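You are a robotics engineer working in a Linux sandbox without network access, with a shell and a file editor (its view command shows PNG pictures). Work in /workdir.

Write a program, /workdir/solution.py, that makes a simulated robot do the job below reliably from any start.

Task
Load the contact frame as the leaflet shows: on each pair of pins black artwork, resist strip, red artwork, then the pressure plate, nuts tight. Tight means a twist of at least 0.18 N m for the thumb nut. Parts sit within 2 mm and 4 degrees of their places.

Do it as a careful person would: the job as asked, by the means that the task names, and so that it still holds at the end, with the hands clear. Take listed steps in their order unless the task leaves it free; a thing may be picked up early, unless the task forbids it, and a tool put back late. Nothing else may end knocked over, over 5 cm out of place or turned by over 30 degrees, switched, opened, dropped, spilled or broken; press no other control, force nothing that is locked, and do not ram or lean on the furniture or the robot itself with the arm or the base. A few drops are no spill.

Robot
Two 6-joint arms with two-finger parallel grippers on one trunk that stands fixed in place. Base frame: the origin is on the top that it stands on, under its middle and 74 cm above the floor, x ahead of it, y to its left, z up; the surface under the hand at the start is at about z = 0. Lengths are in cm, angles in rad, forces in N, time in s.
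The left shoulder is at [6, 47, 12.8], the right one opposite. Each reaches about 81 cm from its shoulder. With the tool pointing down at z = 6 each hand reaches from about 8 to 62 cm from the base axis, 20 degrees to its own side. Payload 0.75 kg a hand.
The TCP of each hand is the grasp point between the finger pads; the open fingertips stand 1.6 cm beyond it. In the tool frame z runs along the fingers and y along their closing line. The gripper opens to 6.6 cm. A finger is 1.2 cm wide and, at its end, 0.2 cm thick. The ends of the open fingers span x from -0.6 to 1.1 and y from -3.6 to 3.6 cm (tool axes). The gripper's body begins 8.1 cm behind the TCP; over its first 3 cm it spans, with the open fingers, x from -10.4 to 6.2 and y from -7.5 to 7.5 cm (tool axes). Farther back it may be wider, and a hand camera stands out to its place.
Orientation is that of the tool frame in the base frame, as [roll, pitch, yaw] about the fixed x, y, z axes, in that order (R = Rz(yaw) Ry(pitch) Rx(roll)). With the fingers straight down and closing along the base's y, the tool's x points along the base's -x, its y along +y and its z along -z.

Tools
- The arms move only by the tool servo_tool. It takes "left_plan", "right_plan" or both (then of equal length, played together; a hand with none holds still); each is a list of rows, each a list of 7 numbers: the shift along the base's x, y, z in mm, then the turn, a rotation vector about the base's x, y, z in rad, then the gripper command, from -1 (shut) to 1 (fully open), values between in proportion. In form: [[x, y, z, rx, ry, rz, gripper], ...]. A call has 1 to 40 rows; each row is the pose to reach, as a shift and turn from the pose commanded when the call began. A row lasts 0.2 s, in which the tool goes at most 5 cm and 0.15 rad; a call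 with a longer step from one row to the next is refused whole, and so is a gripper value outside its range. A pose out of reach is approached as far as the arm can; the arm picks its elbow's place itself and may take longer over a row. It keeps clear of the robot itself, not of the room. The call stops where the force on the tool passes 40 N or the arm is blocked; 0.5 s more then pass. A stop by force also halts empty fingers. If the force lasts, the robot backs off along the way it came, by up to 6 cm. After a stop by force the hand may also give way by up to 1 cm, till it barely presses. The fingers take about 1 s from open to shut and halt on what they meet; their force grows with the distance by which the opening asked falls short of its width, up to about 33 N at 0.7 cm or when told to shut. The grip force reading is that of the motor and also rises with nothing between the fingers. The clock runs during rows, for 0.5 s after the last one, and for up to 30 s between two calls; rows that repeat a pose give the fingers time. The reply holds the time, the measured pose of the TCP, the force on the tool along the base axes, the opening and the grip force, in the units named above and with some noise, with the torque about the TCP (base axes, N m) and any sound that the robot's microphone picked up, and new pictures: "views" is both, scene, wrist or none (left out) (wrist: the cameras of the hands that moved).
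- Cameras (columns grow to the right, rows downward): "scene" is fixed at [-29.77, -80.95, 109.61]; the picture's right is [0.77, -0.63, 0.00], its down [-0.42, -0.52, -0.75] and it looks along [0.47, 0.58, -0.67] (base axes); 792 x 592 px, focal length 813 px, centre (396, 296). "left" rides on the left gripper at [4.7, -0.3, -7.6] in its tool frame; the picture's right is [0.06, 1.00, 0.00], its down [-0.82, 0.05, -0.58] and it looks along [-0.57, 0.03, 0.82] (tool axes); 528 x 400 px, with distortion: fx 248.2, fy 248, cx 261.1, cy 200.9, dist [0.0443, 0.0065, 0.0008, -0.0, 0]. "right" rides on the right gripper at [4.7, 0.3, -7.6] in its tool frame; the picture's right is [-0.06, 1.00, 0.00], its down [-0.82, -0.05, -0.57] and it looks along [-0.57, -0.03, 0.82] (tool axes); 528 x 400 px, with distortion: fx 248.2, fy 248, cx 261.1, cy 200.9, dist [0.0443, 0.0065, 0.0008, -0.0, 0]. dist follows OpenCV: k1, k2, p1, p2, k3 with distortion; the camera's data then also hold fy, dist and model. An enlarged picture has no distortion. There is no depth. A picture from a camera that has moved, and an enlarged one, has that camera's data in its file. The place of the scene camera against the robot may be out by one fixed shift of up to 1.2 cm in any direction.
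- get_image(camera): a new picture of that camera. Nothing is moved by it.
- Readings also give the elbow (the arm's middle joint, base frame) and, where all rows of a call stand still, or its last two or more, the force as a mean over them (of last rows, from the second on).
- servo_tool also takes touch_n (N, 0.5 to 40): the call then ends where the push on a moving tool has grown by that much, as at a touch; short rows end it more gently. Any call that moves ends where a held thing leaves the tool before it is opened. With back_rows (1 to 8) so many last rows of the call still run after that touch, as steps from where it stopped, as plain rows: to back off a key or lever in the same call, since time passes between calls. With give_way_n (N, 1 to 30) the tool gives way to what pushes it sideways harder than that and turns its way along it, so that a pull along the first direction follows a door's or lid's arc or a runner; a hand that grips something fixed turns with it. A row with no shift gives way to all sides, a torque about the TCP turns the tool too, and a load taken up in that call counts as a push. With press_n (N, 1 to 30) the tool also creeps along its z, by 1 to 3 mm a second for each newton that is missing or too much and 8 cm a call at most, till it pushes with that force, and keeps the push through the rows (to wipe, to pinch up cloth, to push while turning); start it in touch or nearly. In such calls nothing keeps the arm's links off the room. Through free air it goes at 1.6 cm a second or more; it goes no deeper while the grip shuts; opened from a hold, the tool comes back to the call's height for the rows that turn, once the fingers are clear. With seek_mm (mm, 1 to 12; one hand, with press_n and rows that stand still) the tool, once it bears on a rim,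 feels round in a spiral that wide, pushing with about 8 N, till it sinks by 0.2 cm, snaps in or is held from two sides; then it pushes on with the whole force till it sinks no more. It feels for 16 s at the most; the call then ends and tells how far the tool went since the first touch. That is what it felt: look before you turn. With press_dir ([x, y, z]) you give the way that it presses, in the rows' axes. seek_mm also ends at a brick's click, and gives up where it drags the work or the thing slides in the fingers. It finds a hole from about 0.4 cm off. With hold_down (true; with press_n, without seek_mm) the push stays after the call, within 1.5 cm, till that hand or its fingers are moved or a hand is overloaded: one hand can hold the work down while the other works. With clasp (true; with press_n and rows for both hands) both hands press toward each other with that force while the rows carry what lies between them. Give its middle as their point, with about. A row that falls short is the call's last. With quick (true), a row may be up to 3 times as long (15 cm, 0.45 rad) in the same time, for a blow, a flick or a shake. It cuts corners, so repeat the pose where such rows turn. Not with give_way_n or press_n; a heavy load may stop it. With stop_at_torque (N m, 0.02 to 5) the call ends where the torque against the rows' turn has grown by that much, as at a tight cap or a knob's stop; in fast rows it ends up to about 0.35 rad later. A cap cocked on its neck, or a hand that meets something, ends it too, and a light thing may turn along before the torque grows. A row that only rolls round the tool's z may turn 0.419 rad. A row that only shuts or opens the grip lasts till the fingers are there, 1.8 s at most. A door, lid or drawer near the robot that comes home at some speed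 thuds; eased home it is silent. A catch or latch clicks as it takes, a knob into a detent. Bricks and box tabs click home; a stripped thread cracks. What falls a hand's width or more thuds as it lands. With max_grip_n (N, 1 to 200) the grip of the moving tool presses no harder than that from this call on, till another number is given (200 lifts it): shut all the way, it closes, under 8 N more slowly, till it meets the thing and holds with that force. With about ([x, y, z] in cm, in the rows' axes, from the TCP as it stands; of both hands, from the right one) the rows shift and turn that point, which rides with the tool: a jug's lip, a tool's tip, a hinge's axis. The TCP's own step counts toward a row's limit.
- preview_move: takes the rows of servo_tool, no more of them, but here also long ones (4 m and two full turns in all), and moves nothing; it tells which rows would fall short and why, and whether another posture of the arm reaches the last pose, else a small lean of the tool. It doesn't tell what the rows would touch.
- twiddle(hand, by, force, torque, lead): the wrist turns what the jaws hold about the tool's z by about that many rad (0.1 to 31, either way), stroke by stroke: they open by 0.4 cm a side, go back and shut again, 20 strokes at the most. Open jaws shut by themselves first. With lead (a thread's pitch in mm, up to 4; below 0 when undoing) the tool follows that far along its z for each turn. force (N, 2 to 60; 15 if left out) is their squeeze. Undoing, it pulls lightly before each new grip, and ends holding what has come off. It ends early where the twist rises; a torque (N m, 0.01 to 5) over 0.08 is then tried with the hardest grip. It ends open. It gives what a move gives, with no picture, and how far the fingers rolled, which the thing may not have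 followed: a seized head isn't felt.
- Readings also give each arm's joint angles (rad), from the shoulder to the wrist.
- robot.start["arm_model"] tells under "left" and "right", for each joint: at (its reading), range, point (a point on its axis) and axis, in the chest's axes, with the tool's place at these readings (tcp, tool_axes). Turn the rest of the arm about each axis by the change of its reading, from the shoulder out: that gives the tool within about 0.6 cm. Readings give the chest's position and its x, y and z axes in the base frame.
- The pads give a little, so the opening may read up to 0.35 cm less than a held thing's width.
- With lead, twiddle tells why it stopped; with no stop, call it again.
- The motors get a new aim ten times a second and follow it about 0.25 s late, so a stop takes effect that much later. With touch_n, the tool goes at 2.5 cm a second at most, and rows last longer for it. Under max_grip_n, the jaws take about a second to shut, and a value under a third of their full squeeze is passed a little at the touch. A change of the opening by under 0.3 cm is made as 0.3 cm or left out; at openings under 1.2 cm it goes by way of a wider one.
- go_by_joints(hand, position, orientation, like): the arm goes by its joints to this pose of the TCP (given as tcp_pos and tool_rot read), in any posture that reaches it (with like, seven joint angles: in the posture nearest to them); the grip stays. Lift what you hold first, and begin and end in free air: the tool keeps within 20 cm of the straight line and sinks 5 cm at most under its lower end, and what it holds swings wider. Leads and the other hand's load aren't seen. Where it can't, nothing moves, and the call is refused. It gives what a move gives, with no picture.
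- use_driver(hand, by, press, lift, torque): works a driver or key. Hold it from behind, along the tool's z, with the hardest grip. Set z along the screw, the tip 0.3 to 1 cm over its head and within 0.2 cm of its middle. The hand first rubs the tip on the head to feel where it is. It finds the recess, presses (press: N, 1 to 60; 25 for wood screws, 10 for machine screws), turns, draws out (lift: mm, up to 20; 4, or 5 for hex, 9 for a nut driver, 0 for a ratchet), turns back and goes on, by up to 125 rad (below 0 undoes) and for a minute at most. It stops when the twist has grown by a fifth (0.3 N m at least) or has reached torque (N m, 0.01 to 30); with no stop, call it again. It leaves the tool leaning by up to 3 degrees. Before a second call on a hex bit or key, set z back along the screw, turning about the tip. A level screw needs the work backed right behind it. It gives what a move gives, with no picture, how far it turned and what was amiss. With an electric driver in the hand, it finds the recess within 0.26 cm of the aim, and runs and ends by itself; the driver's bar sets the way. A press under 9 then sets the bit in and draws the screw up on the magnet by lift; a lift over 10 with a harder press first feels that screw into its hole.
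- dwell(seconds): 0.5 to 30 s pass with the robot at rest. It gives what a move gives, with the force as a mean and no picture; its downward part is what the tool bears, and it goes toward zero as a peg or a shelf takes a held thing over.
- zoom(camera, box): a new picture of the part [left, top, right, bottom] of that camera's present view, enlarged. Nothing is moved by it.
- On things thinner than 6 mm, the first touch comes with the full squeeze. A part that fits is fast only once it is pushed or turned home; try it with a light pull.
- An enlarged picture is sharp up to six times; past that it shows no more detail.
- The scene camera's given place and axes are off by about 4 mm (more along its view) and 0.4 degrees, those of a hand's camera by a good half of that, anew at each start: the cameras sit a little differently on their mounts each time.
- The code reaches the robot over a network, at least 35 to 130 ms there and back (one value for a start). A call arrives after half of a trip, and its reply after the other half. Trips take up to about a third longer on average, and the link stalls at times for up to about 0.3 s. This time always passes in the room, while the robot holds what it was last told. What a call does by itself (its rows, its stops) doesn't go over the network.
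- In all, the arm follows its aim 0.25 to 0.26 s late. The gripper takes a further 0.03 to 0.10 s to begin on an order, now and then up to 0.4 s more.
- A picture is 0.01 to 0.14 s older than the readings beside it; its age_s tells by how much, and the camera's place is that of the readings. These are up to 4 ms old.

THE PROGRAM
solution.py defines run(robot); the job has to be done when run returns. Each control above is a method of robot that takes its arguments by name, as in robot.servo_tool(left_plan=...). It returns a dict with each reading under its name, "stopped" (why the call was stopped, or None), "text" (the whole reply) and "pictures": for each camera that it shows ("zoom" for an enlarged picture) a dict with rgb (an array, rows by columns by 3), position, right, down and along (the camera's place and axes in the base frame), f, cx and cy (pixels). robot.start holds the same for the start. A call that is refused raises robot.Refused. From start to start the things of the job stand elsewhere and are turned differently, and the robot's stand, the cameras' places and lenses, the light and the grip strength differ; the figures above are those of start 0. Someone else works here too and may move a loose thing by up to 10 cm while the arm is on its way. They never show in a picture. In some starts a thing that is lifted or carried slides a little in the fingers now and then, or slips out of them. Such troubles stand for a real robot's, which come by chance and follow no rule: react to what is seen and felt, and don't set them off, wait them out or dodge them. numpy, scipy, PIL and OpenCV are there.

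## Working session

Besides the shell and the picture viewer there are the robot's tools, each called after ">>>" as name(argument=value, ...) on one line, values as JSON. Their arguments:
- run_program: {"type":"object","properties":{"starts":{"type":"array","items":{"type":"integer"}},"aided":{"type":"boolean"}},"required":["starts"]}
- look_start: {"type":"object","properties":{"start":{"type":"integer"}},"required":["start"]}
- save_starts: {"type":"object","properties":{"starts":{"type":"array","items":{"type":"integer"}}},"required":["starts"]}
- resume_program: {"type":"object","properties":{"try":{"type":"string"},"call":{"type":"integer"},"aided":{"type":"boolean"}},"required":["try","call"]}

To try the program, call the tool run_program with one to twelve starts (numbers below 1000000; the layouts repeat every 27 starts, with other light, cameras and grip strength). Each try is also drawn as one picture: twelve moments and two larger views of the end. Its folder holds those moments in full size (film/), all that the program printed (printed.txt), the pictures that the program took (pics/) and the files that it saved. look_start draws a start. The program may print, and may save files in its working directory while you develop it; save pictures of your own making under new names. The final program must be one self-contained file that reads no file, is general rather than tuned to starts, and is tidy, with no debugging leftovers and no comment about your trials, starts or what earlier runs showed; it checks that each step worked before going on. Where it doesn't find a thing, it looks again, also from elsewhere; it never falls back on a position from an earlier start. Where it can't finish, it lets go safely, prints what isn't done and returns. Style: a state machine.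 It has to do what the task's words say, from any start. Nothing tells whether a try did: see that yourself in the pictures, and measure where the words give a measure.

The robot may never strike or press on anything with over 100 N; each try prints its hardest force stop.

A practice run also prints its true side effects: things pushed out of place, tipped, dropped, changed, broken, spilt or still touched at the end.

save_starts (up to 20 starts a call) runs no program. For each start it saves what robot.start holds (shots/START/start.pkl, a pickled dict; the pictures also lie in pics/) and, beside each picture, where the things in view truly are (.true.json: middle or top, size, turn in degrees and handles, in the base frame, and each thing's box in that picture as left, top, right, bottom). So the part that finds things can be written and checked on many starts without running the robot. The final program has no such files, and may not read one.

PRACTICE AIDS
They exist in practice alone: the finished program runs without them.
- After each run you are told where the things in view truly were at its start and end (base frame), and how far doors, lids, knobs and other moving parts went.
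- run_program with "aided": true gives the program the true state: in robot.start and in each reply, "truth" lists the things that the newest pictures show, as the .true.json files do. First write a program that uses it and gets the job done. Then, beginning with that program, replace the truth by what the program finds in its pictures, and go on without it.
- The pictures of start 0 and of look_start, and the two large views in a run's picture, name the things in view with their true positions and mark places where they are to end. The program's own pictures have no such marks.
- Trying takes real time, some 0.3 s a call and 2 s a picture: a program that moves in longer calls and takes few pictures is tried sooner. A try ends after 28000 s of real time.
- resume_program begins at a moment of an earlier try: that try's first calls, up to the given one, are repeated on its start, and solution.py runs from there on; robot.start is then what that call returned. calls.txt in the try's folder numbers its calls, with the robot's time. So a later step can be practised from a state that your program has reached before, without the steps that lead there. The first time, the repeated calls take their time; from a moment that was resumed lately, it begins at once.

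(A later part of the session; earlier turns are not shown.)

>>> run_program(starts=[31,33,38,39,40,42,43,44,46,48,51,49], aided=true)

```text
start 31: the program ran to its end; ended at 1073 s after 836 calls; force stops 0; side effects: none; picture: runs/052_start31/film.png
truly, at the start (base frame, cm): register pin middle [20.2, 48.8, 2.1], turned 103.0 degrees; register pin middle [21.1, 44.9, 2.1], turned 103.0 degrees; register pin middle [21.9, 41.0, 2.1], turned 103.0 degrees; register pin middle [22.8, 37.1, 2.1], turned 103.0 degrees; bottom artwork middle [35.9, 40.6, 1.6], turned 10.0 degrees; resist strip middle [51.7, 43.4, 1.5], turned 10.0 degrees; top artwork middle [43.8, 42.0, 1.6], turned 10.0 degrees; bottom artwork middle [41.1, -4.9, 1.6], turned 2.0 degrees; resist strip middle [33.1, -5.2, 1.5], turned 2.0 degrees; top artwork middle [49.1, -4.5, 1.6], turned 2.0 degrees; pressure plate middle [47.5, 18.6, 1.7], turned -86.0 degrees; thumb nut middle [17.3, 12.4, 0.8], turned 166.0 degrees; thumb nut middle [26.2, -16.1, 0.8], turned 107.0 degrees; leaflet middle [59.9, -51.0, 13.3], turned -90.0 degrees; spacer sleeve middle [42.5, -33.0, 1.6], turned 90.0 degrees; spacer sleeve middle [36.5, -33.0, 1.6], turned 90.0 degrees
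truly, at the end (base frame, cm): register pin middle [36.6, 24.0, 2.9], turned 56.0 degrees; register pin middle [25.4, 24.0, 2.9], turned 56.0 degrees; register pin middle [36.6, 14.0, 2.9], turned 75.0 degrees; register pin middle [25.4, 14.0, 2.9], turned 121.0 degrees; resist strip middle [31.0, 23.9, 2.8], turned -90.0 degrees; top artwork middle [31.0, 14.0, 3.0], turned 90.0 degrees; bottom artwork middle [31.0, 23.9, 2.5], turned -90.0 degrees; resist strip middle [31.1, 14.0, 2.8], turned -90.0 degrees; top artwork middle [31.0, 23.9, 3.0], turned -90.0 degrees; pressure plate middle [30.9, 19.0, 4.9], turned 90.0 degrees; thumb nut middle [31.0, 9.0, 4.8], turned -63.0 degrees; thumb nut middle [31.0, 29.0, 4.7], turned 92.0 degrees; register pin holder middle [21.4, 42.8, 0.7], turned -77.0 degrees; artwork rest middle [43.8, 42.0, 0.7], turned -80.0 degrees; spacer sleeve middle [30.5, -33.0, 1.6], turned 90.0 degrees; spacer sleeve middle [36.5, -33.0, 1.6], turned 90.0 degrees
The contact frame is loaded and its nuts are tight.
cpu 65 [np.float64(0.31), np.float64(0.33)]

start 33: the program ran to its end; ended at 1497 s after 1156 calls; force stops 0; side effects: none; picture: runs/052_start33/film.png
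truly, at the start (base frame, cm): register pin middle [17.0, 37.3, 2.1], turned 99.0 degrees; register pin middle [17.6, 33.4, 2.1], turned 99.0 degrees; register pin middle [18.2, 29.4, 2.1], turned 99.0 degrees; register pin middle [18.8, 25.4, 2.1], turned 99.0 degrees; bottom artwork middle [33.4, 41.2, 1.6], turned 8.0 degrees; resist strip middle [49.2, 43.3, 1.5], turned 8.0 degrees; top artwork middle [41.3, 42.3, 1.6], turned 8.0 degrees; bottom artwork middle [42.9, -4.7, 1.6], turned -9.0 degrees; resist strip middle [35.0, -3.4, 1.5], turned -9.0 degrees; top artwork middle [50.8, -6.0, 1.6], turned -9.0 degrees; pressure plate middle [47.3, 19.4, 1.7], turned -83.0 degrees; thumb nut middle [19.7, -2.2, 0.8], turned 83.0 degrees; thumb nut middle [36.5, -15.8, 0.8], turned 133.0 degrees; leaflet middle [59.9, -51.0, 13.3], turned -90.0 degrees; spacer sleeve middle [42.5, -33.0, 1.6], turned 90.0 degrees; spacer sleeve middle [36.5, -33.0, 1.6], turned 90.0 degrees
truly, at the end (base frame, cm): register pin middle [36.6, 24.0, 2.9], turned 101.0 degrees; register pin middle [25.4, 24.0, 2.9], turned 138.0 degrees; register pin middle [36.6, 14.0, 2.9], turned 126.0 degrees; register pin middle [25.4, 14.0, 2.9], turned 124.0 degrees; bottom artwork middle [31.0, 13.9, 2.6], turned 90.0 degrees; resist strip middle [31.0, 24.1, 2.8], turned 90.0 degrees; top artwork middle [31.0, 13.9, 3.0], turned -90.0 degrees; bottom artwork middle [31.0, 24.1, 2.5], turned 90.0 degrees; resist strip middle [31.0, 13.9, 2.8], turned -90.0 degrees; top artwork middle [31.0, 24.0, 3.0], turned 90.0 degrees; pressure plate middle [31.0, 18.9, 4.9], turned 90.0 degrees; thumb nut middle [31.0, 9.0, 4.8], turned 87.0 degrees; thumb nut middle [31.0, 29.0, 4.8], turned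 74.0 degrees; artwork rest middle [41.3, 42.3, 0.7], turned -82.0 degrees; spacer sleeve middle [30.5, -33.0, 1.6], turned 90.0 degrees; spacer sleeve middle [36.5, -33.0, 1.6], turned 90.0 degrees
PLACE: the red artwork does not go into its place
PICK: the left hand is held off [ 34.6 -12.1   1.8]
The contact frame is loaded and its nuts are tight.
cpu 103 [np.float64(0.47), np.float64(0.38)]

start 38: the program ran to its end; ended at 1157 s after 875 calls; force stops 0; side effects: none; picture: runs/052_start38/film.png
truly, at the start (base frame, cm): register pin middle [23.2, 46.8, 2.1], turned 70.0 degrees; register pin middle [21.8, 43.1, 2.1], turned 70.0 degrees; register pin middle [20.5, 39.3, 2.1], turned 70.0 degrees; register pin middle [19.1, 35.5, 2.1], turned 70.0 degrees; bottom artwork middle [31.9, 42.0, 1.6], turned -5.0 degrees; resist strip middle [47.9, 40.6, 1.5], turned -5.0 degrees; top artwork middle [39.9, 41.3, 1.6], turned -5.0 degrees; bottom artwork middle [35.1, -3.2, 1.6], turned -9.0 degrees; resist strip middle [27.2, -1.9, 1.5], turned -9.0 degrees; top artwork middle [42.9, -4.5, 1.6], turned -9.0 degrees; pressure plate middle [46.7, 18.3, 1.7], turned -93.0 degrees; thumb nut middle [25.9, -13.4, 0.8], turned 24.0 degrees; thumb nut middle [15.8, 9.2, 0.8], turned 46.0 degrees; leaflet middle [59.9, -51.0, 13.3], turned -90.0 degrees; spacer sleeve middle [42.5, -33.0, 1.6], turned 90.0 degrees; spacer sleeve middle [36.5, -33.0, 1.6], turned 90.0 degrees
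truly, at the end (base frame, cm): register pin middle [36.6, 24.0, 2.9], turned 50.0 degrees; register pin middle [25.4, 24.0, 2.9], turned 43.0 degrees; register pin middle [36.6, 14.0, 2.9], turned 56.0 degrees; register pin middle [25.4, 14.0, 2.9], turned 39.0 degrees; bottom artwork middle [31.1, 14.0, 2.6], turned -90.0 degrees; resist strip middle [31.0, 23.9, 2.8], turned 90.0 degrees; top artwork middle [31.0, 14.0, 3.0], turned -90.0 degrees; bottom artwork middle [31.0, 24.0, 2.5], turned -90.0 degrees; resist strip middle [31.1, 14.0, 2.8], turned -90.0 degrees; top artwork middle [31.0, 24.0, 3.0], turned -90.0 degrees; pressure plate middle [31.0, 18.9, 4.9], turned 90.0 degrees; thumb nut middle [31.0, 29.0, 4.7], turned 67.0 degrees; thumb nut middle [31.0, 9.0, 4.8], turned 157.0 degrees; artwork rest middle [39.9, 41.3, 0.7], turned -95.0 degrees; spacer sleeve middle [30.5, -33.0, 1.6], turned 90.0 degrees; spacer sleeve middle [36.5, -33.0, 1.6], turned 90.0 degrees
The contact frame is loaded and its nuts are tight.
cpu 75 [np.float64(0.19), np.float64(0.25)]

start 39: the program ran to its end; ended at 1299 s after 949 calls; force stops 0; side effects: none; picture: runs/052_start39/film.png
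truly, at the start (base frame, cm): register pin middle [20.6, 48.9, 2.1], turned 80.0 degrees; register pin middle [19.9, 44.9, 2.1], turned 80.0 degrees; register pin middle [19.2, 41.0, 2.1], turned 80.0 degrees; register pin middle [18.5, 37.0, 2.1], turned 80.0 degrees; bottom artwork middle [32.3, 42.4, 1.6], turned 3.0 degrees; resist strip middle [48.3, 43.1, 1.5], turned 3.0 degrees; top artwork middle [40.3, 42.8, 1.6], turned 3.0 degrees; bottom artwork middle [40.3, -2.3, 1.6], turned 3.0 degrees; resist strip middle [32.3, -2.8, 1.5], turned 3.0 degrees; top artwork middle [48.3, -1.8, 1.6], turned 3.0 degrees; pressure plate middle [48.3, 21.4, 1.7], turned -89.0 degrees; thumb nut middle [18.5, -15.0, 0.8], turned -88.0 degrees; thumb nut middle [26.1, -14.1, 0.8], turned -47.0 degrees; leaflet middle [59.9, -51.0, 13.3], turned -90.0 degrees; spacer sleeve middle [42.5, -33.0, 1.6], turned 90.0 degrees; spacer sleeve middle [36.5, -33.0, 1.6], turned 90.0 degrees
truly, at the end (base frame, cm): register pin middle [36.6, 24.0, 2.9], turned 34.0 degrees; register pin middle [25.5, 24.0, 2.9], turned 42.0 degrees; register pin middle [36.7, 14.0, 2.9], turned 56.0 degrees; register pin middle [25.5, 14.0, 2.9], turned 56.0 degrees; bottom artwork middle [31.1, 23.9, 2.5], turned -90.0 degrees; resist strip middle [31.1, 23.9, 2.8], turned 90.0 degrees; top artwork middle [31.0, 14.0, 3.0], turned -90.0 degrees; resist strip middle [31.0, 14.0, 2.8], turned -90.0 degrees; top artwork middle [31.1, 24.0, 3.0], turned 90.0 degrees; pressure plate middle [31.0, 19.0, 4.9], turned 90.0 degrees; thumb nut middle [31.0, 29.0, 4.7], turned -111.0 degrees; thumb nut middle [31.0, 9.0, 4.8], turned -99.0 degrees; artwork rest middle [40.3, 42.8, 0.7], turned -87.0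 degrees; spacer sleeve middle [30.5, -33.0, 1.6], turned 90.0 degrees; spacer sleeve middle [36.5, -33.0, 1.6], turned 90.0 degrees; register pin holder middle [19.5, 42.9, 0.7], turned -101.0 degrees
SCREW: the thumb nut is not seen at [29.2 27.3  4.3]
SCREW: the thumb nut is not seen at [29.2 27.3  4.3]
SCREW: the thumb nut is not seen at [29.3 27.2  4.1]
SCREW: the thumb nut is not seen at [29.3 27.2  4. ]
The contact frame is loaded and its nuts are tight.
cpu 81 [np.float64(0.31), np.float64(0.33)]

start 40: the program ran to its end; ended at 1144 s after 906 calls; force stops 0; side effects: none; picture: runs/052_start40/film.png
truly, at the start (base frame, cm): register pin middle [21.2, 49.2, 2.1], turned 101.0 degrees; register pin middle [22.0, 45.3, 2.1], turned 101.0 degrees; register pin middle [22.7, 41.4, 2.1], turned 101.0 degrees; register pin middle [23.5, 37.4, 2.1], turned 101.0 degrees; bottom artwork middle [31.4, 43.4, 1.6], turned 3.0 degrees; resist strip middle [47.3, 44.2, 1.5], turned 3.0 degrees; top artwork middle [39.3, 43.8, 1.6], turned 3.0 degrees; bottom artwork middle [37.2, -2.2, 1.6], turned 4.0 degrees; resist strip middle [29.3, -2.7, 1.5], turned 4.0 degrees; top artwork middle [45.2, -1.6, 1.6], turned 4.0 degrees; pressure plate middle [46.6, 19.5, 1.7], turned -82.0 degrees; thumb nut middle [9.8, 10.0, 0.8], turned 17.0 degrees; thumb nut middle [26.7, -13.5, 0.8], turned -138.0 degrees; leaflet middle [59.9, -51.0, 13.3], turned -90.0 degrees; spacer sleeve middle [42.5, -33.0, 1.6], turned 90.0 degrees; spacer sleeve middle [36.5, -33.0, 1.6], turned 90.0 degrees
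truly, at the end (base frame, cm): register pin middle [36.6, 24.0, 2.9], turned 44.0 degrees; register pin middle [25.4, 24.0, 2.9], turned 56.0 degrees; register pin middle [36.6, 14.0, 2.9], turned 78.0 degrees; register pin middle [25.4, 14.0, 2.9], turned 124.0 degrees; bottom artwork middle [31.0, 24.0, 2.5], turned 90.0 degrees; resist strip middle [31.0, 24.0, 2.8], turned 90.0 degrees; top artwork middle [31.1, 23.9, 3.0], turned -90.0 degrees; bottom artwork middle [31.0, 14.0, 2.6], turned -90.0 degrees; resist strip middle [31.0, 14.0, 2.8], turned -90.0 degrees; top artwork middle [31.0, 13.9, 3.0], turned -90.0 degrees; pressure plate middle [31.0, 18.9, 4.9], turned 90.0 degrees; thumb nut middle [31.0, 9.0, 4.8], turned -20.0 degrees; thumb nut middle [31.0, 29.0, 4.8], turned 44.0 degrees; artwork rest middle [39.3, 43.8, 0.7], turned -87.0 degrees; register pin holder middle [22.2, 43.4, 0.7], turned -79.0 degrees; spacer sleeve middle [30.5, -33.0, 1.6], turned 90.0 degrees
PICK: the left hand is held off [45.5 -2.   3.4]
SCREW: the thumb nut is not seen at [31.1  9.4  4.7]
SCREW: the thumb nut is not seen at [31.2  9.4  4.4]
The contact frame is loaded and its nuts are tight.
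cpu 69 [np.float64(0.33), np.float64(0.21)]

start 42: the program ran to its end; ended at 1165 s after 895 calls; force stops 0; side effects: none; picture: runs/052_start42/film.png
truly, at the start (base frame, cm): register pin middle [19.9, 49.7, 2.1], turned 107.0 degrees; register pin middle [21.1, 45.9, 2.1], turned 107.0 degrees; register pin middle [22.2, 42.0, 2.1], turned 107.0 degrees; register pin middle [23.4, 38.2, 2.1], turned 107.0 degrees; bottom artwork middle [33.5, 41.9, 1.6], turned 0.0 degrees; resist strip middle [49.5, 41.9, 1.5], turned 0.0 degrees; top artwork middle [41.5, 41.9, 1.6], turned 0.0 degrees; bottom artwork middle [32.9, -4.3, 1.6], turned -14.0 degrees; resist strip middle [25.1, -2.4, 1.5], turned -14.0 degrees; top artwork middle [40.7, -6.2, 1.6], turned -14.0 degrees; pressure plate middle [46.6, 16.0, 1.7], turned -89.0 degrees; thumb nut middle [13.3, 33.2, 0.8], turned 27.0 degrees; thumb nut middle [22.1, -15.1, 0.8], turned -92.0 degrees; leaflet middle [59.9, -51.0, 13.3], turned -90.0 degrees; spacer sleeve middle [42.5, -33.0, 1.6], turned 90.0 degrees; spacer sleeve middle [36.5, -33.0, 1.6], turned 90.0 degrees
truly, at the end (base frame, cm): register pin middle [36.6, 24.0, 2.9], turned 56.0 degrees; register pin middle [25.4, 24.0, 2.9], turned 56.0 degrees; register pin middle [36.6, 14.0, 2.9], turned 79.0 degrees; register pin middle [25.4, 14.0, 2.9], turned 124.0 degrees; resist strip middle [31.0, 24.0, 2.8], turned 90.0 degrees; top artwork middle [31.1, 14.1, 3.0], turned 90.0 degrees; resist strip middle [31.1, 14.1, 2.8], turned 90.0 degrees; top artwork middle [30.9, 24.0, 3.0], turned -90.0 degrees; pressure plate middle [31.0, 19.1, 4.9], turned 90.0 degrees; thumb nut middle [31.0, 9.0, 4.8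], turned 100.0 degrees; thumb nut middle [31.0, 29.0, 4.7], turned 146.0 degrees; artwork rest middle [41.5, 41.9, 0.7], turned -90.0 degrees; register pin holder middle [21.5, 44.0, 0.7], turned -73.0 degrees; spacer sleeve middle [30.5, -33.0, 1.6], turned 90.0 degrees; spacer sleeve middle [36.5, -33.0, 1.6], turned 90.0 degrees; spacer sleeve middle [42.5, -33.0, 1.6], turned 90.0 degrees
PICK: the left hand is held off [ 21.9 -14.1   3.3]
The contact frame is loaded and its nuts are tight.
cpu 73 [np.float64(0.38), np.float64(0.32)]

start 43: the program ran to its end; ended at 1213 s after 895 calls; force stops 0; side effects: none; picture: runs/052_start43/film.png
truly, at the start (base frame, cm): register pin middle [18.7, 42.7, 2.1], turned 81.0 degrees; register pin middle [18.0, 38.7, 2.1], turned 81.0 degrees; register pin middle [17.4, 34.8, 2.1], turned 81.0 degrees; register pin middle [16.8, 30.8, 2.1], turned 81.0 degrees; bottom artwork middle [33.0, 44.2, 1.6], turned -6.0 degrees; resist strip middle [48.9, 42.4, 1.5], turned -6.0 degrees; top artwork middle [40.9, 43.3, 1.6], turned -6.0 degrees; bottom artwork middle [41.3, -7.0, 1.6], turned -1.0 degrees; resist strip middle [33.3, -6.8, 1.5], turned -1.0 degrees; top artwork middle [49.3, -7.1, 1.6], turned -1.0 degrees; pressure plate middle [48.0, 21.1, 1.7], turned -90.0 degrees; thumb nut middle [24.4, 1.1, 0.8], turned 32.0 degrees; thumb nut middle [16.5, -12.2, 0.8], turned 104.0 degrees; leaflet middle [59.9, -51.0, 13.3], turned -90.0 degrees; spacer sleeve middle [42.5, -33.0, 1.6], turned 90.0 degrees; spacer sleeve middle [36.5, -33.0, 1.6], turned 90.0 degrees
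truly, at the end (base frame, cm): register pin middle [36.6, 24.0, 2.9], turned 56.0 degrees; register pin middle [25.4, 24.0, 2.9], turned 79.0 degrees; register pin middle [36.6, 14.0, 2.9], turned 87.0 degrees; register pin middle [25.4, 14.0, 2.9], turned 124.0 degrees; bottom artwork middle [31.0, 14.1, 2.6], turned -90.0 degrees; resist strip middle [31.1, 23.9, 2.8], turned 90.0 degrees; top artwork middle [31.0, 14.0, 3.0], turned 90.0 degrees; bottom artwork middle [31.1, 23.9, 2.6], turned -90.0 degrees; resist strip middle [31.0, 14.0, 2.8], turned -90.0 degrees; top artwork middle [31.0, 24.0, 3.0], turned -90.0 degrees; pressure plate middle [31.0, 19.0, 4.9], turned 90.0 degrees; thumb nut middle [31.0, 9.0, 4.8], turned 103.0 degrees; thumb nut middle [31.0, 29.0, 4.8], turned -114.0 degrees; artwork rest middle [40.9, 43.3, 0.7], turned -96.0 degrees; spacer sleeve middle [30.5, -33.0, 1.6], turned 90.0 degrees; spacer sleeve middle [36.5, -33.0, 1.6], turned 90.0 degrees
PICK: the pressure plate is not seen at [47.9 22.5  0. ]
SCREW: the thumb nut is not seen at [30.8 30.4  4. ]
SCREW: the thumb nut is not seen at [30.9 30.3  4.1]
The contact frame is loaded and its nuts are tight.
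cpu 82 [np.float64(0.26), np.float64(0.21)]

start 44: the program ran to its end; ended at 1097 s after 845 calls; force stops 0; side effects: none; picture: runs/052_start44/film.png
truly, at the start (base frame, cm): register pin middle [24.2, 49.0, 2.1], turned 77.0 degrees; register pin middle [23.3, 45.1, 2.1], turned 77.0 degrees; register pin middle [22.4, 41.2, 2.1], turned 77.0 degrees; register pin middle [21.6, 37.3, 2.1], turned 77.0 degrees; bottom artwork middle [31.5, 44.2, 1.6], turned 2.0 degrees; resist strip middle [47.5, 44.7, 1.5], turned 2.0 degrees; top artwork middle [39.5, 44.4, 1.6], turned 2.0 degrees; bottom artwork middle [36.7, -4.7, 1.6], turned -8.0 degrees; resist strip middle [28.8, -3.5, 1.5], turned -8.0 degrees; top artwork middle [44.6, -5.8, 1.6], turned -8.0 degrees; pressure plate middle [45.2, 16.8, 1.7], turned -91.0 degrees; thumb nut middle [19.2, -12.4, 0.8], turned 170.0 degrees; thumb nut middle [25.2, -15.5, 0.8], turned 158.0 degrees; leaflet middle [59.9, -51.0, 13.3], turned -90.0 degrees; spacer sleeve middle [42.5, -33.0, 1.6], turned 90.0 degrees; spacer sleeve middle [36.5, -33.0, 1.6], turned 90.0 degrees
truly, at the end (base frame, cm): register pin middle [36.6, 24.0, 2.9], turned 34.0 degrees; register pin middle [25.4, 24.0, 2.9], turned 34.0 degrees; register pin middle [36.6, 14.0, 2.9], turned 34.0 degrees; register pin middle [25.4, 14.0, 2.9], turned 41.0 degrees; bottom artwork middle [31.0, 24.0, 2.5], turned 90.0 degrees; resist strip middle [31.1, 24.0, 2.8], turned 90.0 degrees; top artwork middle [31.0, 14.0, 3.0], turned 90.0 degrees; resist strip middle [31.0, 14.0, 2.8], turned -90.0 degrees; top artwork middle [31.1, 24.0, 3.0], turned 90.0 degrees; pressure plate middle [31.0, 18.9, 4.9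], turned 90.0 degrees; thumb nut middle [31.0, 9.0, 4.8], turned 125.0 degrees; thumb nut middle [31.0, 29.0, 4.8], turned 151.0 degrees; artwork rest middle [39.5, 44.4, 0.7], turned -88.0 degrees; register pin holder middle [22.7, 43.1, 0.7], turned -103.0 degrees; spacer sleeve middle [30.5, -33.0, 1.6], turned 90.0 degrees; spacer sleeve middle [36.5, -33.0, 1.6], turned 90.0 degrees
PICK: the left hand is held off [ 24.5 -13.8   3.3]
The contact frame is loaded and its nuts are tight.
cpu 70 [np.float64(0.25), np.float64(0.31)]

start 46: the program ran to its end; ended at 1296 s after 939 calls; force stops 0; side effects: none; picture: runs/052_start46/film.png
truly, at the start (base frame, cm): register pin middle [23.3, 50.8, 2.1], turned 77.0 degrees; register pin middle [22.4, 46.9, 2.1], turned 77.0 degrees; register pin middle [21.6, 43.0, 2.1], turned 77.0 degrees; register pin middle [20.7, 39.1, 2.1], turned 77.0 degrees; bottom artwork middle [33.6, 43.7, 1.6], turned -7.0 degrees; resist strip middle [49.4, 41.7, 1.5], turned -7.0 degrees; top artwork middle [41.5, 42.7, 1.6], turned -7.0 degrees; bottom artwork middle [41.7, -2.7, 1.6], turned 5.0 degrees; resist strip middle [33.7, -3.4, 1.5], turned 5.0 degrees; top artwork middle [49.6, -2.0, 1.6], turned 5.0 degrees; pressure plate middle [46.6, 18.9, 1.7], turned -98.0 degrees; thumb nut middle [12.4, 13.1, 0.8], turned -115.0 degrees; thumb nut middle [46.1, -14.2, 0.8], turned -153.0 degrees; leaflet middle [59.9, -51.0, 13.3], turned -90.0 degrees; spacer sleeve middle [42.5, -33.0, 1.6], turned 90.0 degrees; spacer sleeve middle [36.5, -33.0, 1.6], turned 90.0 degrees
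truly, at the end (base frame, cm): register pin middle [36.6, 24.0, 2.9], turned 34.0 degrees; register pin middle [25.4, 24.0, 2.9], turned 34.0 degrees; register pin middle [36.6, 14.0, 2.9], turned 45.0 degrees; register pin middle [25.4, 14.0, 2.9], turned 42.0 degrees; resist strip middle [31.1, 23.9, 2.8], turned -90.0 degrees; top artwork middle [31.0, 14.1, 3.1], turned -90.0 degrees; resist strip middle [31.1, 14.0, 2.8], turned -90.0 degrees; top artwork middle [31.0, 23.9, 3.1], turned 90.0 degrees; pressure plate middle [31.0, 19.0, 4.9], turned 90.0 degrees; thumb nut middle [31.0, 9.0, 4.8], turned 71.0 degrees; thumb nut middle [31.0, 29.0, 5.4], turned -94.0 degrees; register pin holder middle [22.0, 45.1, 0.7], turned -104.0 degrees; artwork rest middle [41.5, 42.7, 0.7], turned -97.0 degrees; spacer sleeve middle [30.5, -33.0, 1.6], turned 90.0 degrees; spacer sleeve middle [24.5, -33.0, 1.6], turned 90.0 degrees; spacer sleeve middle [36.5, -33.0, 1.6], turned 90.0 degrees
SCREW: the thumb nut is not seen at [31.3 10.2  4.7]
SCREW: the thumb nut is not seen at [31.3 10.3  4.3]
SCREW: the thumb nut is not seen at [31.3 10.3  4.7]
SCREW: the thumb nut is not seen at [31.3 10.2  4.5]
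SCREW: the thumb nut is not seen at [31.3 10.2  4.5]
SCREW: the thumb nut is not seen at [31.3 10.2  4.3]
SCREW: the thumb nut is not seen at [31.3 10.3  4.3]
SCREW: the thumb nut is not seen at [31.2 10.2  4.3]
SCREW: the thumb nut is not seen at [31.3 10.2  4.5]
SCREW: the thumb nut is not seen at [31.3 30.3  4.3]
SCREW: the thumb nut is not seen at [31.3 30.2  4.3]
SCREW: the thumb nut is not seen at [31.3 30.2  4.3]
SCREW: the thumb nut is not seen at [31.3 30.3  4.3]
SCREW: the thumb nut is not seen at [31.3 30.3  4.3]
SCREW: the thumb nut is not seen at [31.3 30.2  4.3]
SCREW: the thumb nut is not seen at [31.3 30.3  4.3]
SCREW: the thumb nut is not seen at [31.3 30.3  4.3]
SCREW: the thumb nut is not seen at [31.3 30.3  4.3]
SCREW: the thumb nut is not seen at [31.3 30.3  4.3]
SCREW: the thumb nut is not seen at [31.2 30.3  4.3]
Not done: a thumb nut was felt to hold only 0.00 N m.
cpu 121 [0.0, 0.0]

start 48: the program ran to its end; ended at 1054 s after 821 calls; force stops 0; side effects: none; picture: runs/052_start48/film.png
truly, at the start (base frame, cm): register pin middle [19.8, 36.4, 2.1], turned 84.0 degrees; register pin middle [19.4, 32.4, 2.1], turned 84.0 degrees; register pin middle [19.0, 28.4, 2.1], turned 84.0 degrees; register pin middle [18.6, 24.4, 2.1], turned 84.0 degrees; bottom artwork middle [31.8, 45.4, 1.6], turned 0.0 degrees; resist strip middle [47.8, 45.5, 1.5], turned 0.0 degrees; top artwork middle [39.8, 45.5, 1.6], turned 0.0 degrees; bottom artwork middle [40.1, -5.9, 1.6], turned -2.0 degrees; resist strip middle [32.1, -5.6, 1.5], turned -2.0 degrees; top artwork middle [48.1, -6.2, 1.6], turned -2.0 degrees; pressure plate middle [46.6, 17.3, 1.7], turned -99.0 degrees; thumb nut middle [25.3, -11.3, 0.8], turned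 10.0 degrees; thumb nut middle [10.4, -1.7, 0.8], turned 144.0 degrees; artwork rest middle [40.1, -5.9, 0.7], turned -92.0 degrees; contact frame base middle [31.0, 19.0, 2.7], turned -90.0 degrees; register pin holder middle [19.2, 30.4, 0.7], turned -96.0 degrees
truly, at the end (base frame, cm): register pin middle [36.6, 24.0, 2.9], turned 96.0 degrees; register pin middle [25.4, 24.0, 2.9], turned 139.0 degrees; register pin middle [36.6, 14.0, 2.9], turned 137.0 degrees; register pin middle [25.4, 14.0, 2.9], turned 124.0 degrees; resist strip middle [31.0, 23.9, 2.8], turned -90.0 degrees; top artwork middle [31.0, 14.0, 3.0], turned 90.0 degrees; bottom artwork middle [31.0, 23.9, 2.5], turned -90.0 degrees; resist strip middle [31.0, 13.9, 2.8], turned -90.0 degrees; top artwork middle [30.9, 24.0, 3.0], turned -90.0 degrees; pressure plate middle [30.9, 19.0, 4.9], turned 90.0 degrees; thumb nut middle [31.0, 29.0, 4.8], turned 154.0 degrees; thumb nut middle [31.0, 9.0, 4.8], turned 178.0 degrees; artwork rest middle [39.8, 45.5, 0.7], turned -90.0 degrees; spacer sleeve middle [30.5, -33.0, 1.6], turned 90.0 degrees; spacer sleeve middle [36.5, -33.0, 1.6], turned 90.0 degrees; spacer sleeve middle [42.5, -33.0, 1.6], turned 90.0 degrees
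The contact frame is loaded and its nuts are tight.
cpu 56 [np.float64(0.32), np.float64(0.29)]

start 51: the program ran to its end; ended at 1728 s after 1266 calls; force stops 0; side effects: none; picture: runs/052_start51/film.png
truly, at the start (base frame, cm): register pin middle [24.4, 50.2, 2.1], turned 70.0 degrees; register pin middle [23.0, 46.4, 2.1], turned 70.0 degrees; register pin middle [21.6, 42.6, 2.1], turned 70.0 degrees; register pin middle [20.3, 38.9, 2.1], turned 70.0 degrees; bottom artwork middle [33.1, 46.1, 1.6], turned -7.0 degrees; resist strip middle [49.0, 44.1, 1.5], turned -7.0 degrees; top artwork middle [41.0, 45.1, 1.6], turned -7.0 degrees; bottom artwork middle [40.5, -4.5, 1.6], turned 0.0 degrees; resist strip middle [32.5, -4.5, 1.5], turned 0.0 degrees; top artwork middle [48.5, -4.5, 1.6], turned 0.0 degrees; pressure plate middle [45.9, 15.9, 1.7], turned -87.0 degrees; thumb nut middle [17.5, 28.2, 0.8], turned -168.0 degrees; thumb nut middle [43.1, -15.7, 0.8], turned 124.0 degrees; leaflet middle [59.9, -51.0, 13.3], turned -90.0 degrees; spacer sleeve middle [42.5, -33.0, 1.6], turned 90.0 degrees; spacer sleeve middle [36.5, -33.0, 1.6], turned 90.0 degrees
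truly, at the end (base frame, cm): register pin middle [36.6, 24.0, 2.9], turned -8.0 degrees; register pin middle [25.4, 24.0, 2.9], turned 34.0 degrees; register pin middle [36.6, 14.0, 2.9], turned 50.0 degrees; register pin middle [25.4, 14.0, 2.9], turned 34.0 degrees; resist strip middle [31.1, 23.9, 2.8], turned -90.0 degrees; top artwork middle [31.0, 14.0, 3.1], turned 90.0 degrees; resist strip middle [31.0, 14.0, 2.8], turned -90.0 degrees; top artwork middle [31.1, 23.9, 3.1], turned 90.0 degrees; pressure plate middle [31.0, 18.9, 4.9], turned 90.0 degrees; thumb nut middle [31.0, 9.0, 4.8], turned 24.0 degrees; thumb nut middle [31.0, 29.0, 5.2], turned -64.0 degrees; artwork rest middle [41.0, 45.1, 0.7], turned -97.0 degrees; register pin holder middle [22.5, 44.7, 0.7], turned -111.0 degrees; spacer sleeve middle [30.5, -33.0, 1.6], turned 90.0 degrees; spacer sleeve middle [36.5, -33.0, 1.6], turned 90.0 degrees; spacer sleeve middle [42.5, -33.0, 1.6], turned 90.0 degrees
PLACE: the register pin does not go into its place
PLACE: the register pin does not go into its place
PLACE: the register pin does not go into its place
PLACE: the register pin does not go into its place
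PLACE: the register pin does not go into its place
PLACE: the register pin does not go into its place
SCREW: the thumb nut is not seen at [31.3 29.9  4.6]
SCREW: the thumb nut is not seen at [31.3 29.9  4.3]
SCREW: the thumb nut is not seen at [31.3 29.8  4.5]
SCREW: the thumb nut is not seen at [31.3 29.8  4.5]
SCREW: the thumb nut is not seen at [31.3 29.8  4.5]
SCREW: the thumb nut is not seen at [31.2 29.9  4.3]
SCREW: the thumb nut is not seen at [31.3 29.8  4.5]
SCREW: the thumb nut is not seen at [31.3 29.8  4.3]
SCREW: the thumb nut is not seen at [31.2 29.9  4.3]
SCREW: the thumb nut is not seen at [31.3 29.8  4.6]
SCREW: the thumb nut is not seen at [31.3 29.9  4.3]
Not done: a thumb nut was felt to hold only 0.00 N m.
cpu 127 [0.0, 0.0]

start 49: the program ran to its end; ended at 1186 s after 904 calls; force stops 0; side effects: none; picture: runs/052_start49/film.png
truly, at the start (base frame, cm): register pin middle [15.2, 33.5, 2.1], turned 70.0 degrees; bottom artwork middle [32.8, 41.6, 1.6], turned 13.0 degrees; resist strip middle [48.4, 45.1, 1.5], turned 13.0 degrees; top artwork middle [40.6, 43.4, 1.6], turned 13.0 degrees; bottom artwork middle [47.9, -6.1, 1.6], turned 16.0 degrees; resist strip middle [40.3, -8.3, 1.5], turned 16.0 degrees; top artwork middle [55.6, -3.9, 1.6], turned 16.0 degrees; pressure plate middle [47.3, 22.0, 1.7], turned -85.0 degrees; thumb nut middle [21.7, -11.6, 0.8], turned 108.0 degrees; thumb nut middle [16.5, 23.8, 0.8], turned 128.0 degrees; leaflet middle [59.9, -51.0, 13.3], turned -90.0 degrees; spacer sleeve middle [42.5, -33.0, 1.6], turned 90.0 degrees; spacer sleeve middle [36.5, -33.0, 1.6], turned 90.0 degrees; spacer sleeve middle [30.5, -33.0, 1.6], turned 90.0 degrees; bellows cup middle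 [42.5, -27.5, 2.0], turned -90.0 degrees; bellows cup middle [36.5, -27.5, 2.0], turned -90.0 degrees
truly, at the end (base frame, cm): register pin middle [36.6, 24.0, 2.9], turned 56.0 degrees; register pin middle [25.4, 24.0, 2.9], turned 56.0 degrees; register pin middle [25.4, 14.0, 2.9], turned 79.0 degrees; bottom artwork middle [31.0, 14.1, 2.6], turned -90.0 degrees; resist strip middle [31.1, 24.0, 2.8], turned 90.0 degrees; top artwork middle [31.0, 14.1, 3.0], turned 90.0 degrees; bottom artwork middle [31.0, 24.0, 2.5], turned -90.0 degrees; resist strip middle [31.1, 14.0, 2.8], turned -90.0 degrees; top artwork middle [31.0, 24.0, 3.0], turned -90.0 degrees; pressure plate middle [31.0, 19.0, 4.9], turned 90.0 degrees; thumb nut middle [31.0, 29.0, 4.8], turned -131.0 degrees; thumb nut middle [31.0, 9.0, 4.8], turned -179.0 degrees; artwork rest middle [40.6, 43.4, 0.7], turned -77.0 degrees; spacer sleeve middle [30.5, -33.0, 1.6], turned 90.0 degrees; spacer sleeve middle [36.5, -33.0, 1.6], turned 90.0 degrees; spacer sleeve middle [24.5, -33.0, 1.6], turned 90.0 degrees
The contact frame is loaded and its nuts are tight.
cpu 65 [np.float64(0.37), np.float64(0.26)]
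```

```bash
cd /workdir; wc -l src/*.py; cat mk.sh; cat src/70_job.py
```

```text
   81 src/10_geom.py
  286 src/20_edges.py
  125 src/30_shapes.py
  103 src/33_kinds.py
  132 src/35_search.py
  420 src/40_arm.py
   90 src/50_bench.py
  363 src/60_hand.py
  244 src/70_job.py
 1844 total
#!/bin/bash
# usage: mk.sh [dev tail files]
cd /workdir
python3 - "$@" <<'P'
import glob,sys
parts=[open(f).read().strip('\n') for f in sorted(glob.glob('src/*.py'))+sys.argv[1:]]
open('solution.py','w').write('\n\n\n'.join(parts)+'\n')
P
python3 -c "import ast;ast.parse(open('solution.py').read())" && wc -l solution.py
# ---------------------------------------------------------------------------
# The job, as a state machine
# ---------------------------------------------------------------------------


class State(Enum):
    START = auto()
    FIND_FRAME = auto()
    CALIBRATE = auto()
    SURVEY = auto()
    NEXT_STEP = auto()
    FIND_PART = auto()
    PICK = auto()
    PASS_ON = auto()
    PLACE = auto()
    CHECK = auto()
    SCREW = auto()
    INSPECT = auto()
    RECOVER = auto()
    GIVE_UP = auto()
    LEAVE = auto()
    DONE = auto()


class Job:
    TROUBLES_PER_STEP = 10
    AWKWARD = 3.5   # the cost above which a grasp is left to the other hand

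    def __init__(self, robot):
        self.robot, self.bench = robot, Bench()
        self.main, self.helper = (Hand(robot, side, self.bench) for side in ("left", "right"))
        self.hand = self.main           # the hand that is at work; the other one is parked
        self.seat = None                # the seat that is being filled
        self.part = None                # the loose part that is meant for it
        self.last_seen = None           # where a part that has gone missing was
        self.frame_known = False
        first, second = self.bench.seats[-2:]
        # A nut tightened alone would tip the plate, so the first is only run down before the second is tight.
        self.screwing = [(first, 0.07), (second, None), (first, None), (second, None)]
        self.trouble, self.troubles = None, 0
        self.faults = []

    def run(self):
        state = State.START
        while state is not State.DONE:
            try:
                state = getattr(self, state.name.lower())()
            except (Trouble, self.robot.Refused) as trouble:
                print(f"{state.name}: {trouble}")
                self.trouble, self.troubles = trouble, self.troubles + 1
                state = {State.GIVE_UP: State.LEAVE, State.LEAVE: State.DONE}.get(state, State.RECOVER)
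                if state is State.RECOVER and self.troubles > self.TROUBLES_PER_STEP:
                    state = State.GIVE_UP
        self.report()

    # ----- helpers

    def use(self, hand):
        if hand is not self.hand:
            self.hand.park()
            self.hand = hand
        return hand

    def scene_view(self):
        view = View(self.robot.get_image(camera="scene")["pictures"]["scene"])
        return view, view.read_pose

    def take_stock(self, view, camera, doubt=0.0):
        """Notes whatever a view shows of the things that are lacking."""
        bench = self.bench
        overhead = Overhead(view, camera, bench.frame.at, 40, askew=self.troubles > 0)
        for thing in [thing for kind in bench.lacking() for thing in overhead.things(kind)]:
            thing.spread += doubt
            bench.note(thing)

    def search(self, kinds, near, looks):
        """Looks over the bench, from near a place outward, till none of these kinds is lacking."""
        for k, sight in enumerate(self.use(self.main).lookouts(near, self.bench.frame.at, looks)):
            self.take_stock(*sight)
            if k % 6 == 5:
                self.take_stock(*self.scene_view(), doubt=1.0)
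            if not set(kinds) & set(self.bench.lacking()):
                break

    # ----- states

    def start(self):
        self.helper.park()
        self.main.park()
        return State.FIND_FRAME

    def find_frame(self):
        frame, middle = self.bench.frame, np.array([32.0, 0.0, 0.0])
        near = frame.at if self.main.calibrated else middle + (0, 15, 0)
        views = self.use(self.main).lookouts(near, middle, 3)
        for view, camera in views if self.main.calibrated else chain([self.scene_view()], views):
            fits = Overhead(view, camera, middle, 42).find(frame, shown=0.3 if self.hand.load else 0.5)
            if fits:
                frame.T = at_rest(FRAME, camera, fits[0])
                self.frame_known = True
                return State.NEXT_STEP if self.main.calibrated else State.CALIBRATE
        raise Trouble("the contact frame is nowhere to be seen")

    def calibrate(self):
        self.main.calibrate(self.bench.frame, 10, leans=(-25, -8, 10, 28))
        return State.SURVEY

    def survey(self):
        """Looks for everything once, beginning with the far side, where the leaflet stands in the hand's way."""
        middle = self.bench.frame.at
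        for view in self.main.views_of(middle + (20, 0, 0), 32, (15, 30), headings=[np.pi]):
            self.take_stock(view, self.main.camera)
        self.search(self.bench.lacking(), middle, 1)
        return State.NEXT_STEP

    def next_step(self):
        self.main.variety = self.helper.variety = 0.4 * max(self.troubles - 1, 0)
        if self.hand.load:
            return State.PLACE if self.hand is self.main else State.PASS_ON
        self.seat = next((seat for seat in self.bench.seats if not seat.filled), None)
        if self.seat:
            return State.FIND_PART
        return State.SCREW if self.screwing else State.INSPECT

    def find_part(self):
        kind = self.seat.kind
        if self.last_seen is not None or not self.bench.loose(kind):
            self.search([kind], self.bench.frame.at if self.last_seen is None else self.last_seen, 3)
            self.last_seen = None
        if not self.bench.loose(kind):
            raise Trouble(f"no {kind.name} is to be seen")
        self.part = self.bench.loose(kind)[0]
        return State.PICK

    def pick(self):
        """The main hand takes the part; where that is awkward or impossible, the helper does."""
        part, hand = self.part, self.use(self.main)
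        grasp = hand.first_allowed(hand.grasps(part))
        if grasp is None or grasp.cost > self.AWKWARD:
            other = next(iter(self.helper.grasps(part)), None)
            if other and (grasp is None or other.cost + 1 < grasp.cost):
                hand = self.use(self.helper)
                if not hand.calibrated:
                    hand.calibrate(part, 7, leans=(-8, 10, 28))
                grasp = hand.first_allowed(hand.grasps(part))
        if grasp is None:
            raise Trouble(f"the {part.kind.name} at {part.at.round(1)} cannot be reached")
        self.use(hand).pick(part, grasp.meaning)
        self.part = None
        return State.NEXT_STEP

    def pass_on(self):
        """The helper lays its load where the main hand can take it with ease."""
        kind = self.helper.load.kind
        for T in self.bench.free_places(kind, self.helper.tool[:3, 3]):
            choice = self.helper.best_turn(T, 0.5)
            if choice and choice.cost < self.AWKWARD and any(
                    grasp.cost < self.AWKWARD - 1 for grasp in self.main.grasps(Thing(kind, T))):
                self.helper.set_down(T @ choice.meaning)
                self.troubles += 1
                return State.NEXT_STEP
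        raise Trouble(f"there is no place to pass the {kind.name} on")

    def place(self):
        self.main.insert(self.seat)
        return State.CHECK

    def check(self):
        """Looks whether the part has come to sit in its place; in doubt, also from other sides."""
        seat, hand = self.seat, self.main
        place = self.bench.seated(seat).at
        rest = seat.let_go if seat.kind is NUT else 0.0
        views = chain([hand.see()], hand.views_of(place + Z_AXIS, 17, (15, 0), 2))
        if not any(hand.sees_seated(seat, rest, view) for view in views):
            self.last_seen = place if self.last_seen is None else self.last_seen
            raise Trouble(f"the {seat.kind.name} is not in its place")
        seat.filled, self.last_seen, self.troubles = True, None, 0
        return State.NEXT_STEP

    def screw(self):
        self.main.sight_frame()
        self.main.screw(*self.screwing[0])
        self.screwing.pop(0)
        self.troubles = 0
        return State.NEXT_STEP

    def inspect(self):
        """A last look at the plate and at both nuts on it."""
        hand = self.main
        hand.sight_frame()
        for seat in self.bench.seats[-3:]:
            views = hand.views_of(self.bench.seated(seat).at, 22 if seat.kind is PLATE else 17, (15, 0), 3)
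            if not any(hand.sees_seated(seat, 0.0, view) for view in views):
                self.faults.append(f"the {seat.kind.name} is not seen seated at the end")
        return State.LEAVE

    def recover(self):
        """Gets the hand clear, and drops every belief that the trouble has put in doubt."""
        hand, trouble, at_seat = self.hand, self.trouble, False
        hand.call("dwell", seconds=1.0)
        if hand.load and not hand.holds(hand.load.kind):
            self.last_seen, hand.load = (hand.tool @ hand.load.T)[:3, 3] * (1, 1, 0), None
            at_seat = hand is self.main and norm((self.bench.seated(self.seat).at - self.last_seen)[:2]) < 2
        if not hand.load and hand.grip == -1:
            hand.set_fingers(min(hand.opening + 1.5, FULL_OPENING))
        if apply(hand.tool, FINGERTIP)[2] < TRAVEL_HEIGHT - 3:
            hand.go(hand.lifted(hand.tool, 3), touching=True)
        if self.part:
            self.last_seen = self.part.at * (1, 1, 0)
            self.bench.forget(self.part)
            self.part = None
        if isinstance(trouble, NotSeen) and trouble.thing is self.bench.frame:
            self.frame_known = False
        if not self.frame_known:
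            return State.FIND_FRAME
        if not self.main.calibrated:
            return State.CALIBRATE
        return State.CHECK if at_seat else State.NEXT_STEP

    def give_up(self):
        hand = self.hand
        if hand.load:
            for T in self.bench.free_places(hand.load.kind, hand.tool[:3, 3]):
                choice = hand.best_turn(T, 0.5)
                if choice:
                    hand.set_down(T @ choice.meaning)
                    break
        return State.LEAVE

    def leave(self):
        self.hand.park()
        return State.DONE

    def report(self):
        seats = self.bench.seats
        left = [f"a {seat.kind.name} is not in its place" for seat in seats if not seat.filled]
        left += [f"a thumb nut was felt to hold only {seat.twist:.2f} N m"
                 for seat in seats[-2:] if seat.filled and seat.twist < TIGHT_TWIST]
        left = list(dict.fromkeys(left + self.faults))
        print("Not done: " + "; ".join(left) + "." if left else "The contact frame is loaded and its nuts are tight.")


def run(robot):
    Job(robot).run()
```

```bash
cd /workdir; cat src/50_bench.py
```

```text
# ---------------------------------------------------------------------------
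# What is known about the bench
# ---------------------------------------------------------------------------


def hand_outline(opening):
    """Points on the fingers and on the gripper's body, in tool axes."""
    fingers = [(x, side * (opening / 2 + out), z) for side in (-1, 1)
               for z, out, xs in ((1.62, 0.3, (-0.3, 1.0)), (0.3, 0.8, (-0.5, 1.3)),
                                  (-1.0, 1.4, (-0.7, 1.7)), (-4.0, 2.7, (-1.2, 2.6))) for x in xs]
    body = [(x, side * y, z) for side in (-1, 1)
            for x, y, z in ((2.5, 7.5, -8.1), (-2.5, 7.5, -8.1), (2.5, 4, -8.1), (-2.5, 4, -8.1), (6.2, 2.3, -7.6),
                            (-6.5, 2.5, -8.1), (-10.4, 2.5, -8.1), (-10.4, 0, -8.1), (-10.4, 2.5, -13))]
    return np.array(fingers), np.array(body)


class Bench:
    """The frame with its seats, and the things round it."""
    ROBOT = ([rod((0, 0), 5.5, (0, 7)), rod((0, 0), 2.5, (0, 60))]
             + [rod((6, y), radius, (0, top)) for y in (-47, 47) for radius, top in ((9, 1), (6, 9))])

    def __init__(self):
        self.seats = seats_in_order()
        self.frame = Thing(FRAME, np.eye(4), Frame(self.seats))
        self.things = []

    def seated(self, seat):
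        """The seat's part as it is meant to sit."""
        return Thing(seat.kind, self.frame.T @ shift(*seat.at), seat.shape)

    def loose(self, kind):
        """The known things of a kind, the nearest to the frame first."""
        things = [thing for thing in self.things if thing.kind is kind]
        return sorted(things, key=lambda thing: norm(thing.at - self.frame.at))

    def lacking(self):
        """The kinds of which fewer are known than the empty seats call for."""
        needs = [LEAFLET] + [seat.kind for seat in self.seats if not seat.filled]
        return [kind for kind in dict.fromkeys(needs) if len(self.loose(kind)) < needs.count(kind)]

    def is_mistaken(self, thing):
        """Whether a find is really a part already seated, a bare bed, the holder or a picture on the leaflet."""
        if thing.kind is BLACK and any(norm((holder.at - thing.at)[:2]) < 3 for holder in self.loose(HOLDER)):
            return True
        reach = 0.25 * thing.kind.size + 1.2
        for seat in self.seats:
            lookalike = seat.kind is thing.kind if seat.filled else (seat.kind, thing.kind) == (BLACK, RESIST)
            if lookalike and norm((self.seated(seat).at - thing.at)[:2]) < reach:
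                return True
        places = [apply(inv(leaflet.T), thing.at) for leaflet in self.loose(LEAFLET)]
        return thing.kind is not LEAFLET and any(x > 0 and abs(y) < 21 + x / 2 for x, y, _ in places)

    def note(self, thing):
        """Keeps a find, unless the same thing has been seen better before."""
        twins = [other for other in self.loose(thing.kind)
                 if norm((other.at - thing.at)[:2]) < 0.5 * thing.kind.size + 1.5]
        if all(thing.spread <= twin.spread for twin in twins):
            self.things = [other for other in self.things + [thing] if other not in twins and not self.is_mistaken(other)]

    def forget(self, thing):
        self.things = [other for other in self.things if other is not thing]

    def gaps(self, points, but=None):
        """How far each point is from the nearest known thing."""
        solids = [solid for thing in self.things + [self.frame] if thing is not but for solid in thing.solids]
        return np.min([solid.distance(points) for solid in solids + self.ROBOT], axis=0)

    def crowding(self, T, opening, but=None):
        """A cost that grows as a hand at T comes near to things; infinite where it would hit one."""
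        fingers, body = (apply(T, points) for points in hand_outline(opening))
        gaps = self.gaps(np.vstack([fingers, body]), but)
        finger_gap, body_gap = gaps[:len(fingers)].min(), min(gaps[len(fingers):].min(), body[:, 2].min())
        if finger_gap < -0.3 or body_gap < 1.0:
            return np.inf
        return 2 * max(0, 1 - finger_gap / 0.8) ** 2 + 4 * max(0, 1 - body_gap / 3) ** 2

    def free_places(self, kind, near):
        """Where a part could be laid: a strip on an empty berth, else any part on bare bench, the nearest first."""
        outline = kind.shape.edges(1000 * Z_AXIS).at[::4] * (1, 1, 0)
        if Berth.top in kind.rests:
            for berth in self.loose(BERTH):
                if all(thing.kind is BERTH or norm((thing.at - berth.at)[:2]) > 6.5 for thing in self.things):
                    yield shift(z=Berth.top) @ berth.T
        spots = [self.frame.at[:2] + offset for offset in product(range(-16, 21, 2), range(-32, 33, 2))]
        for spot, yaw in product(sorted(spots, key=lambda spot: norm(spot - near[:2])),
                                 (0.0,) if kind.round else (np.pi / 2, 0.0)):
            T = flat_pose(*spot, 0.0, yaw)
            points = apply(T, outline)
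            if points[:, 0].min() > 14 and self.gaps(points + 0.4 * Z_AXIS).min() > 2.5:
                yield T
```

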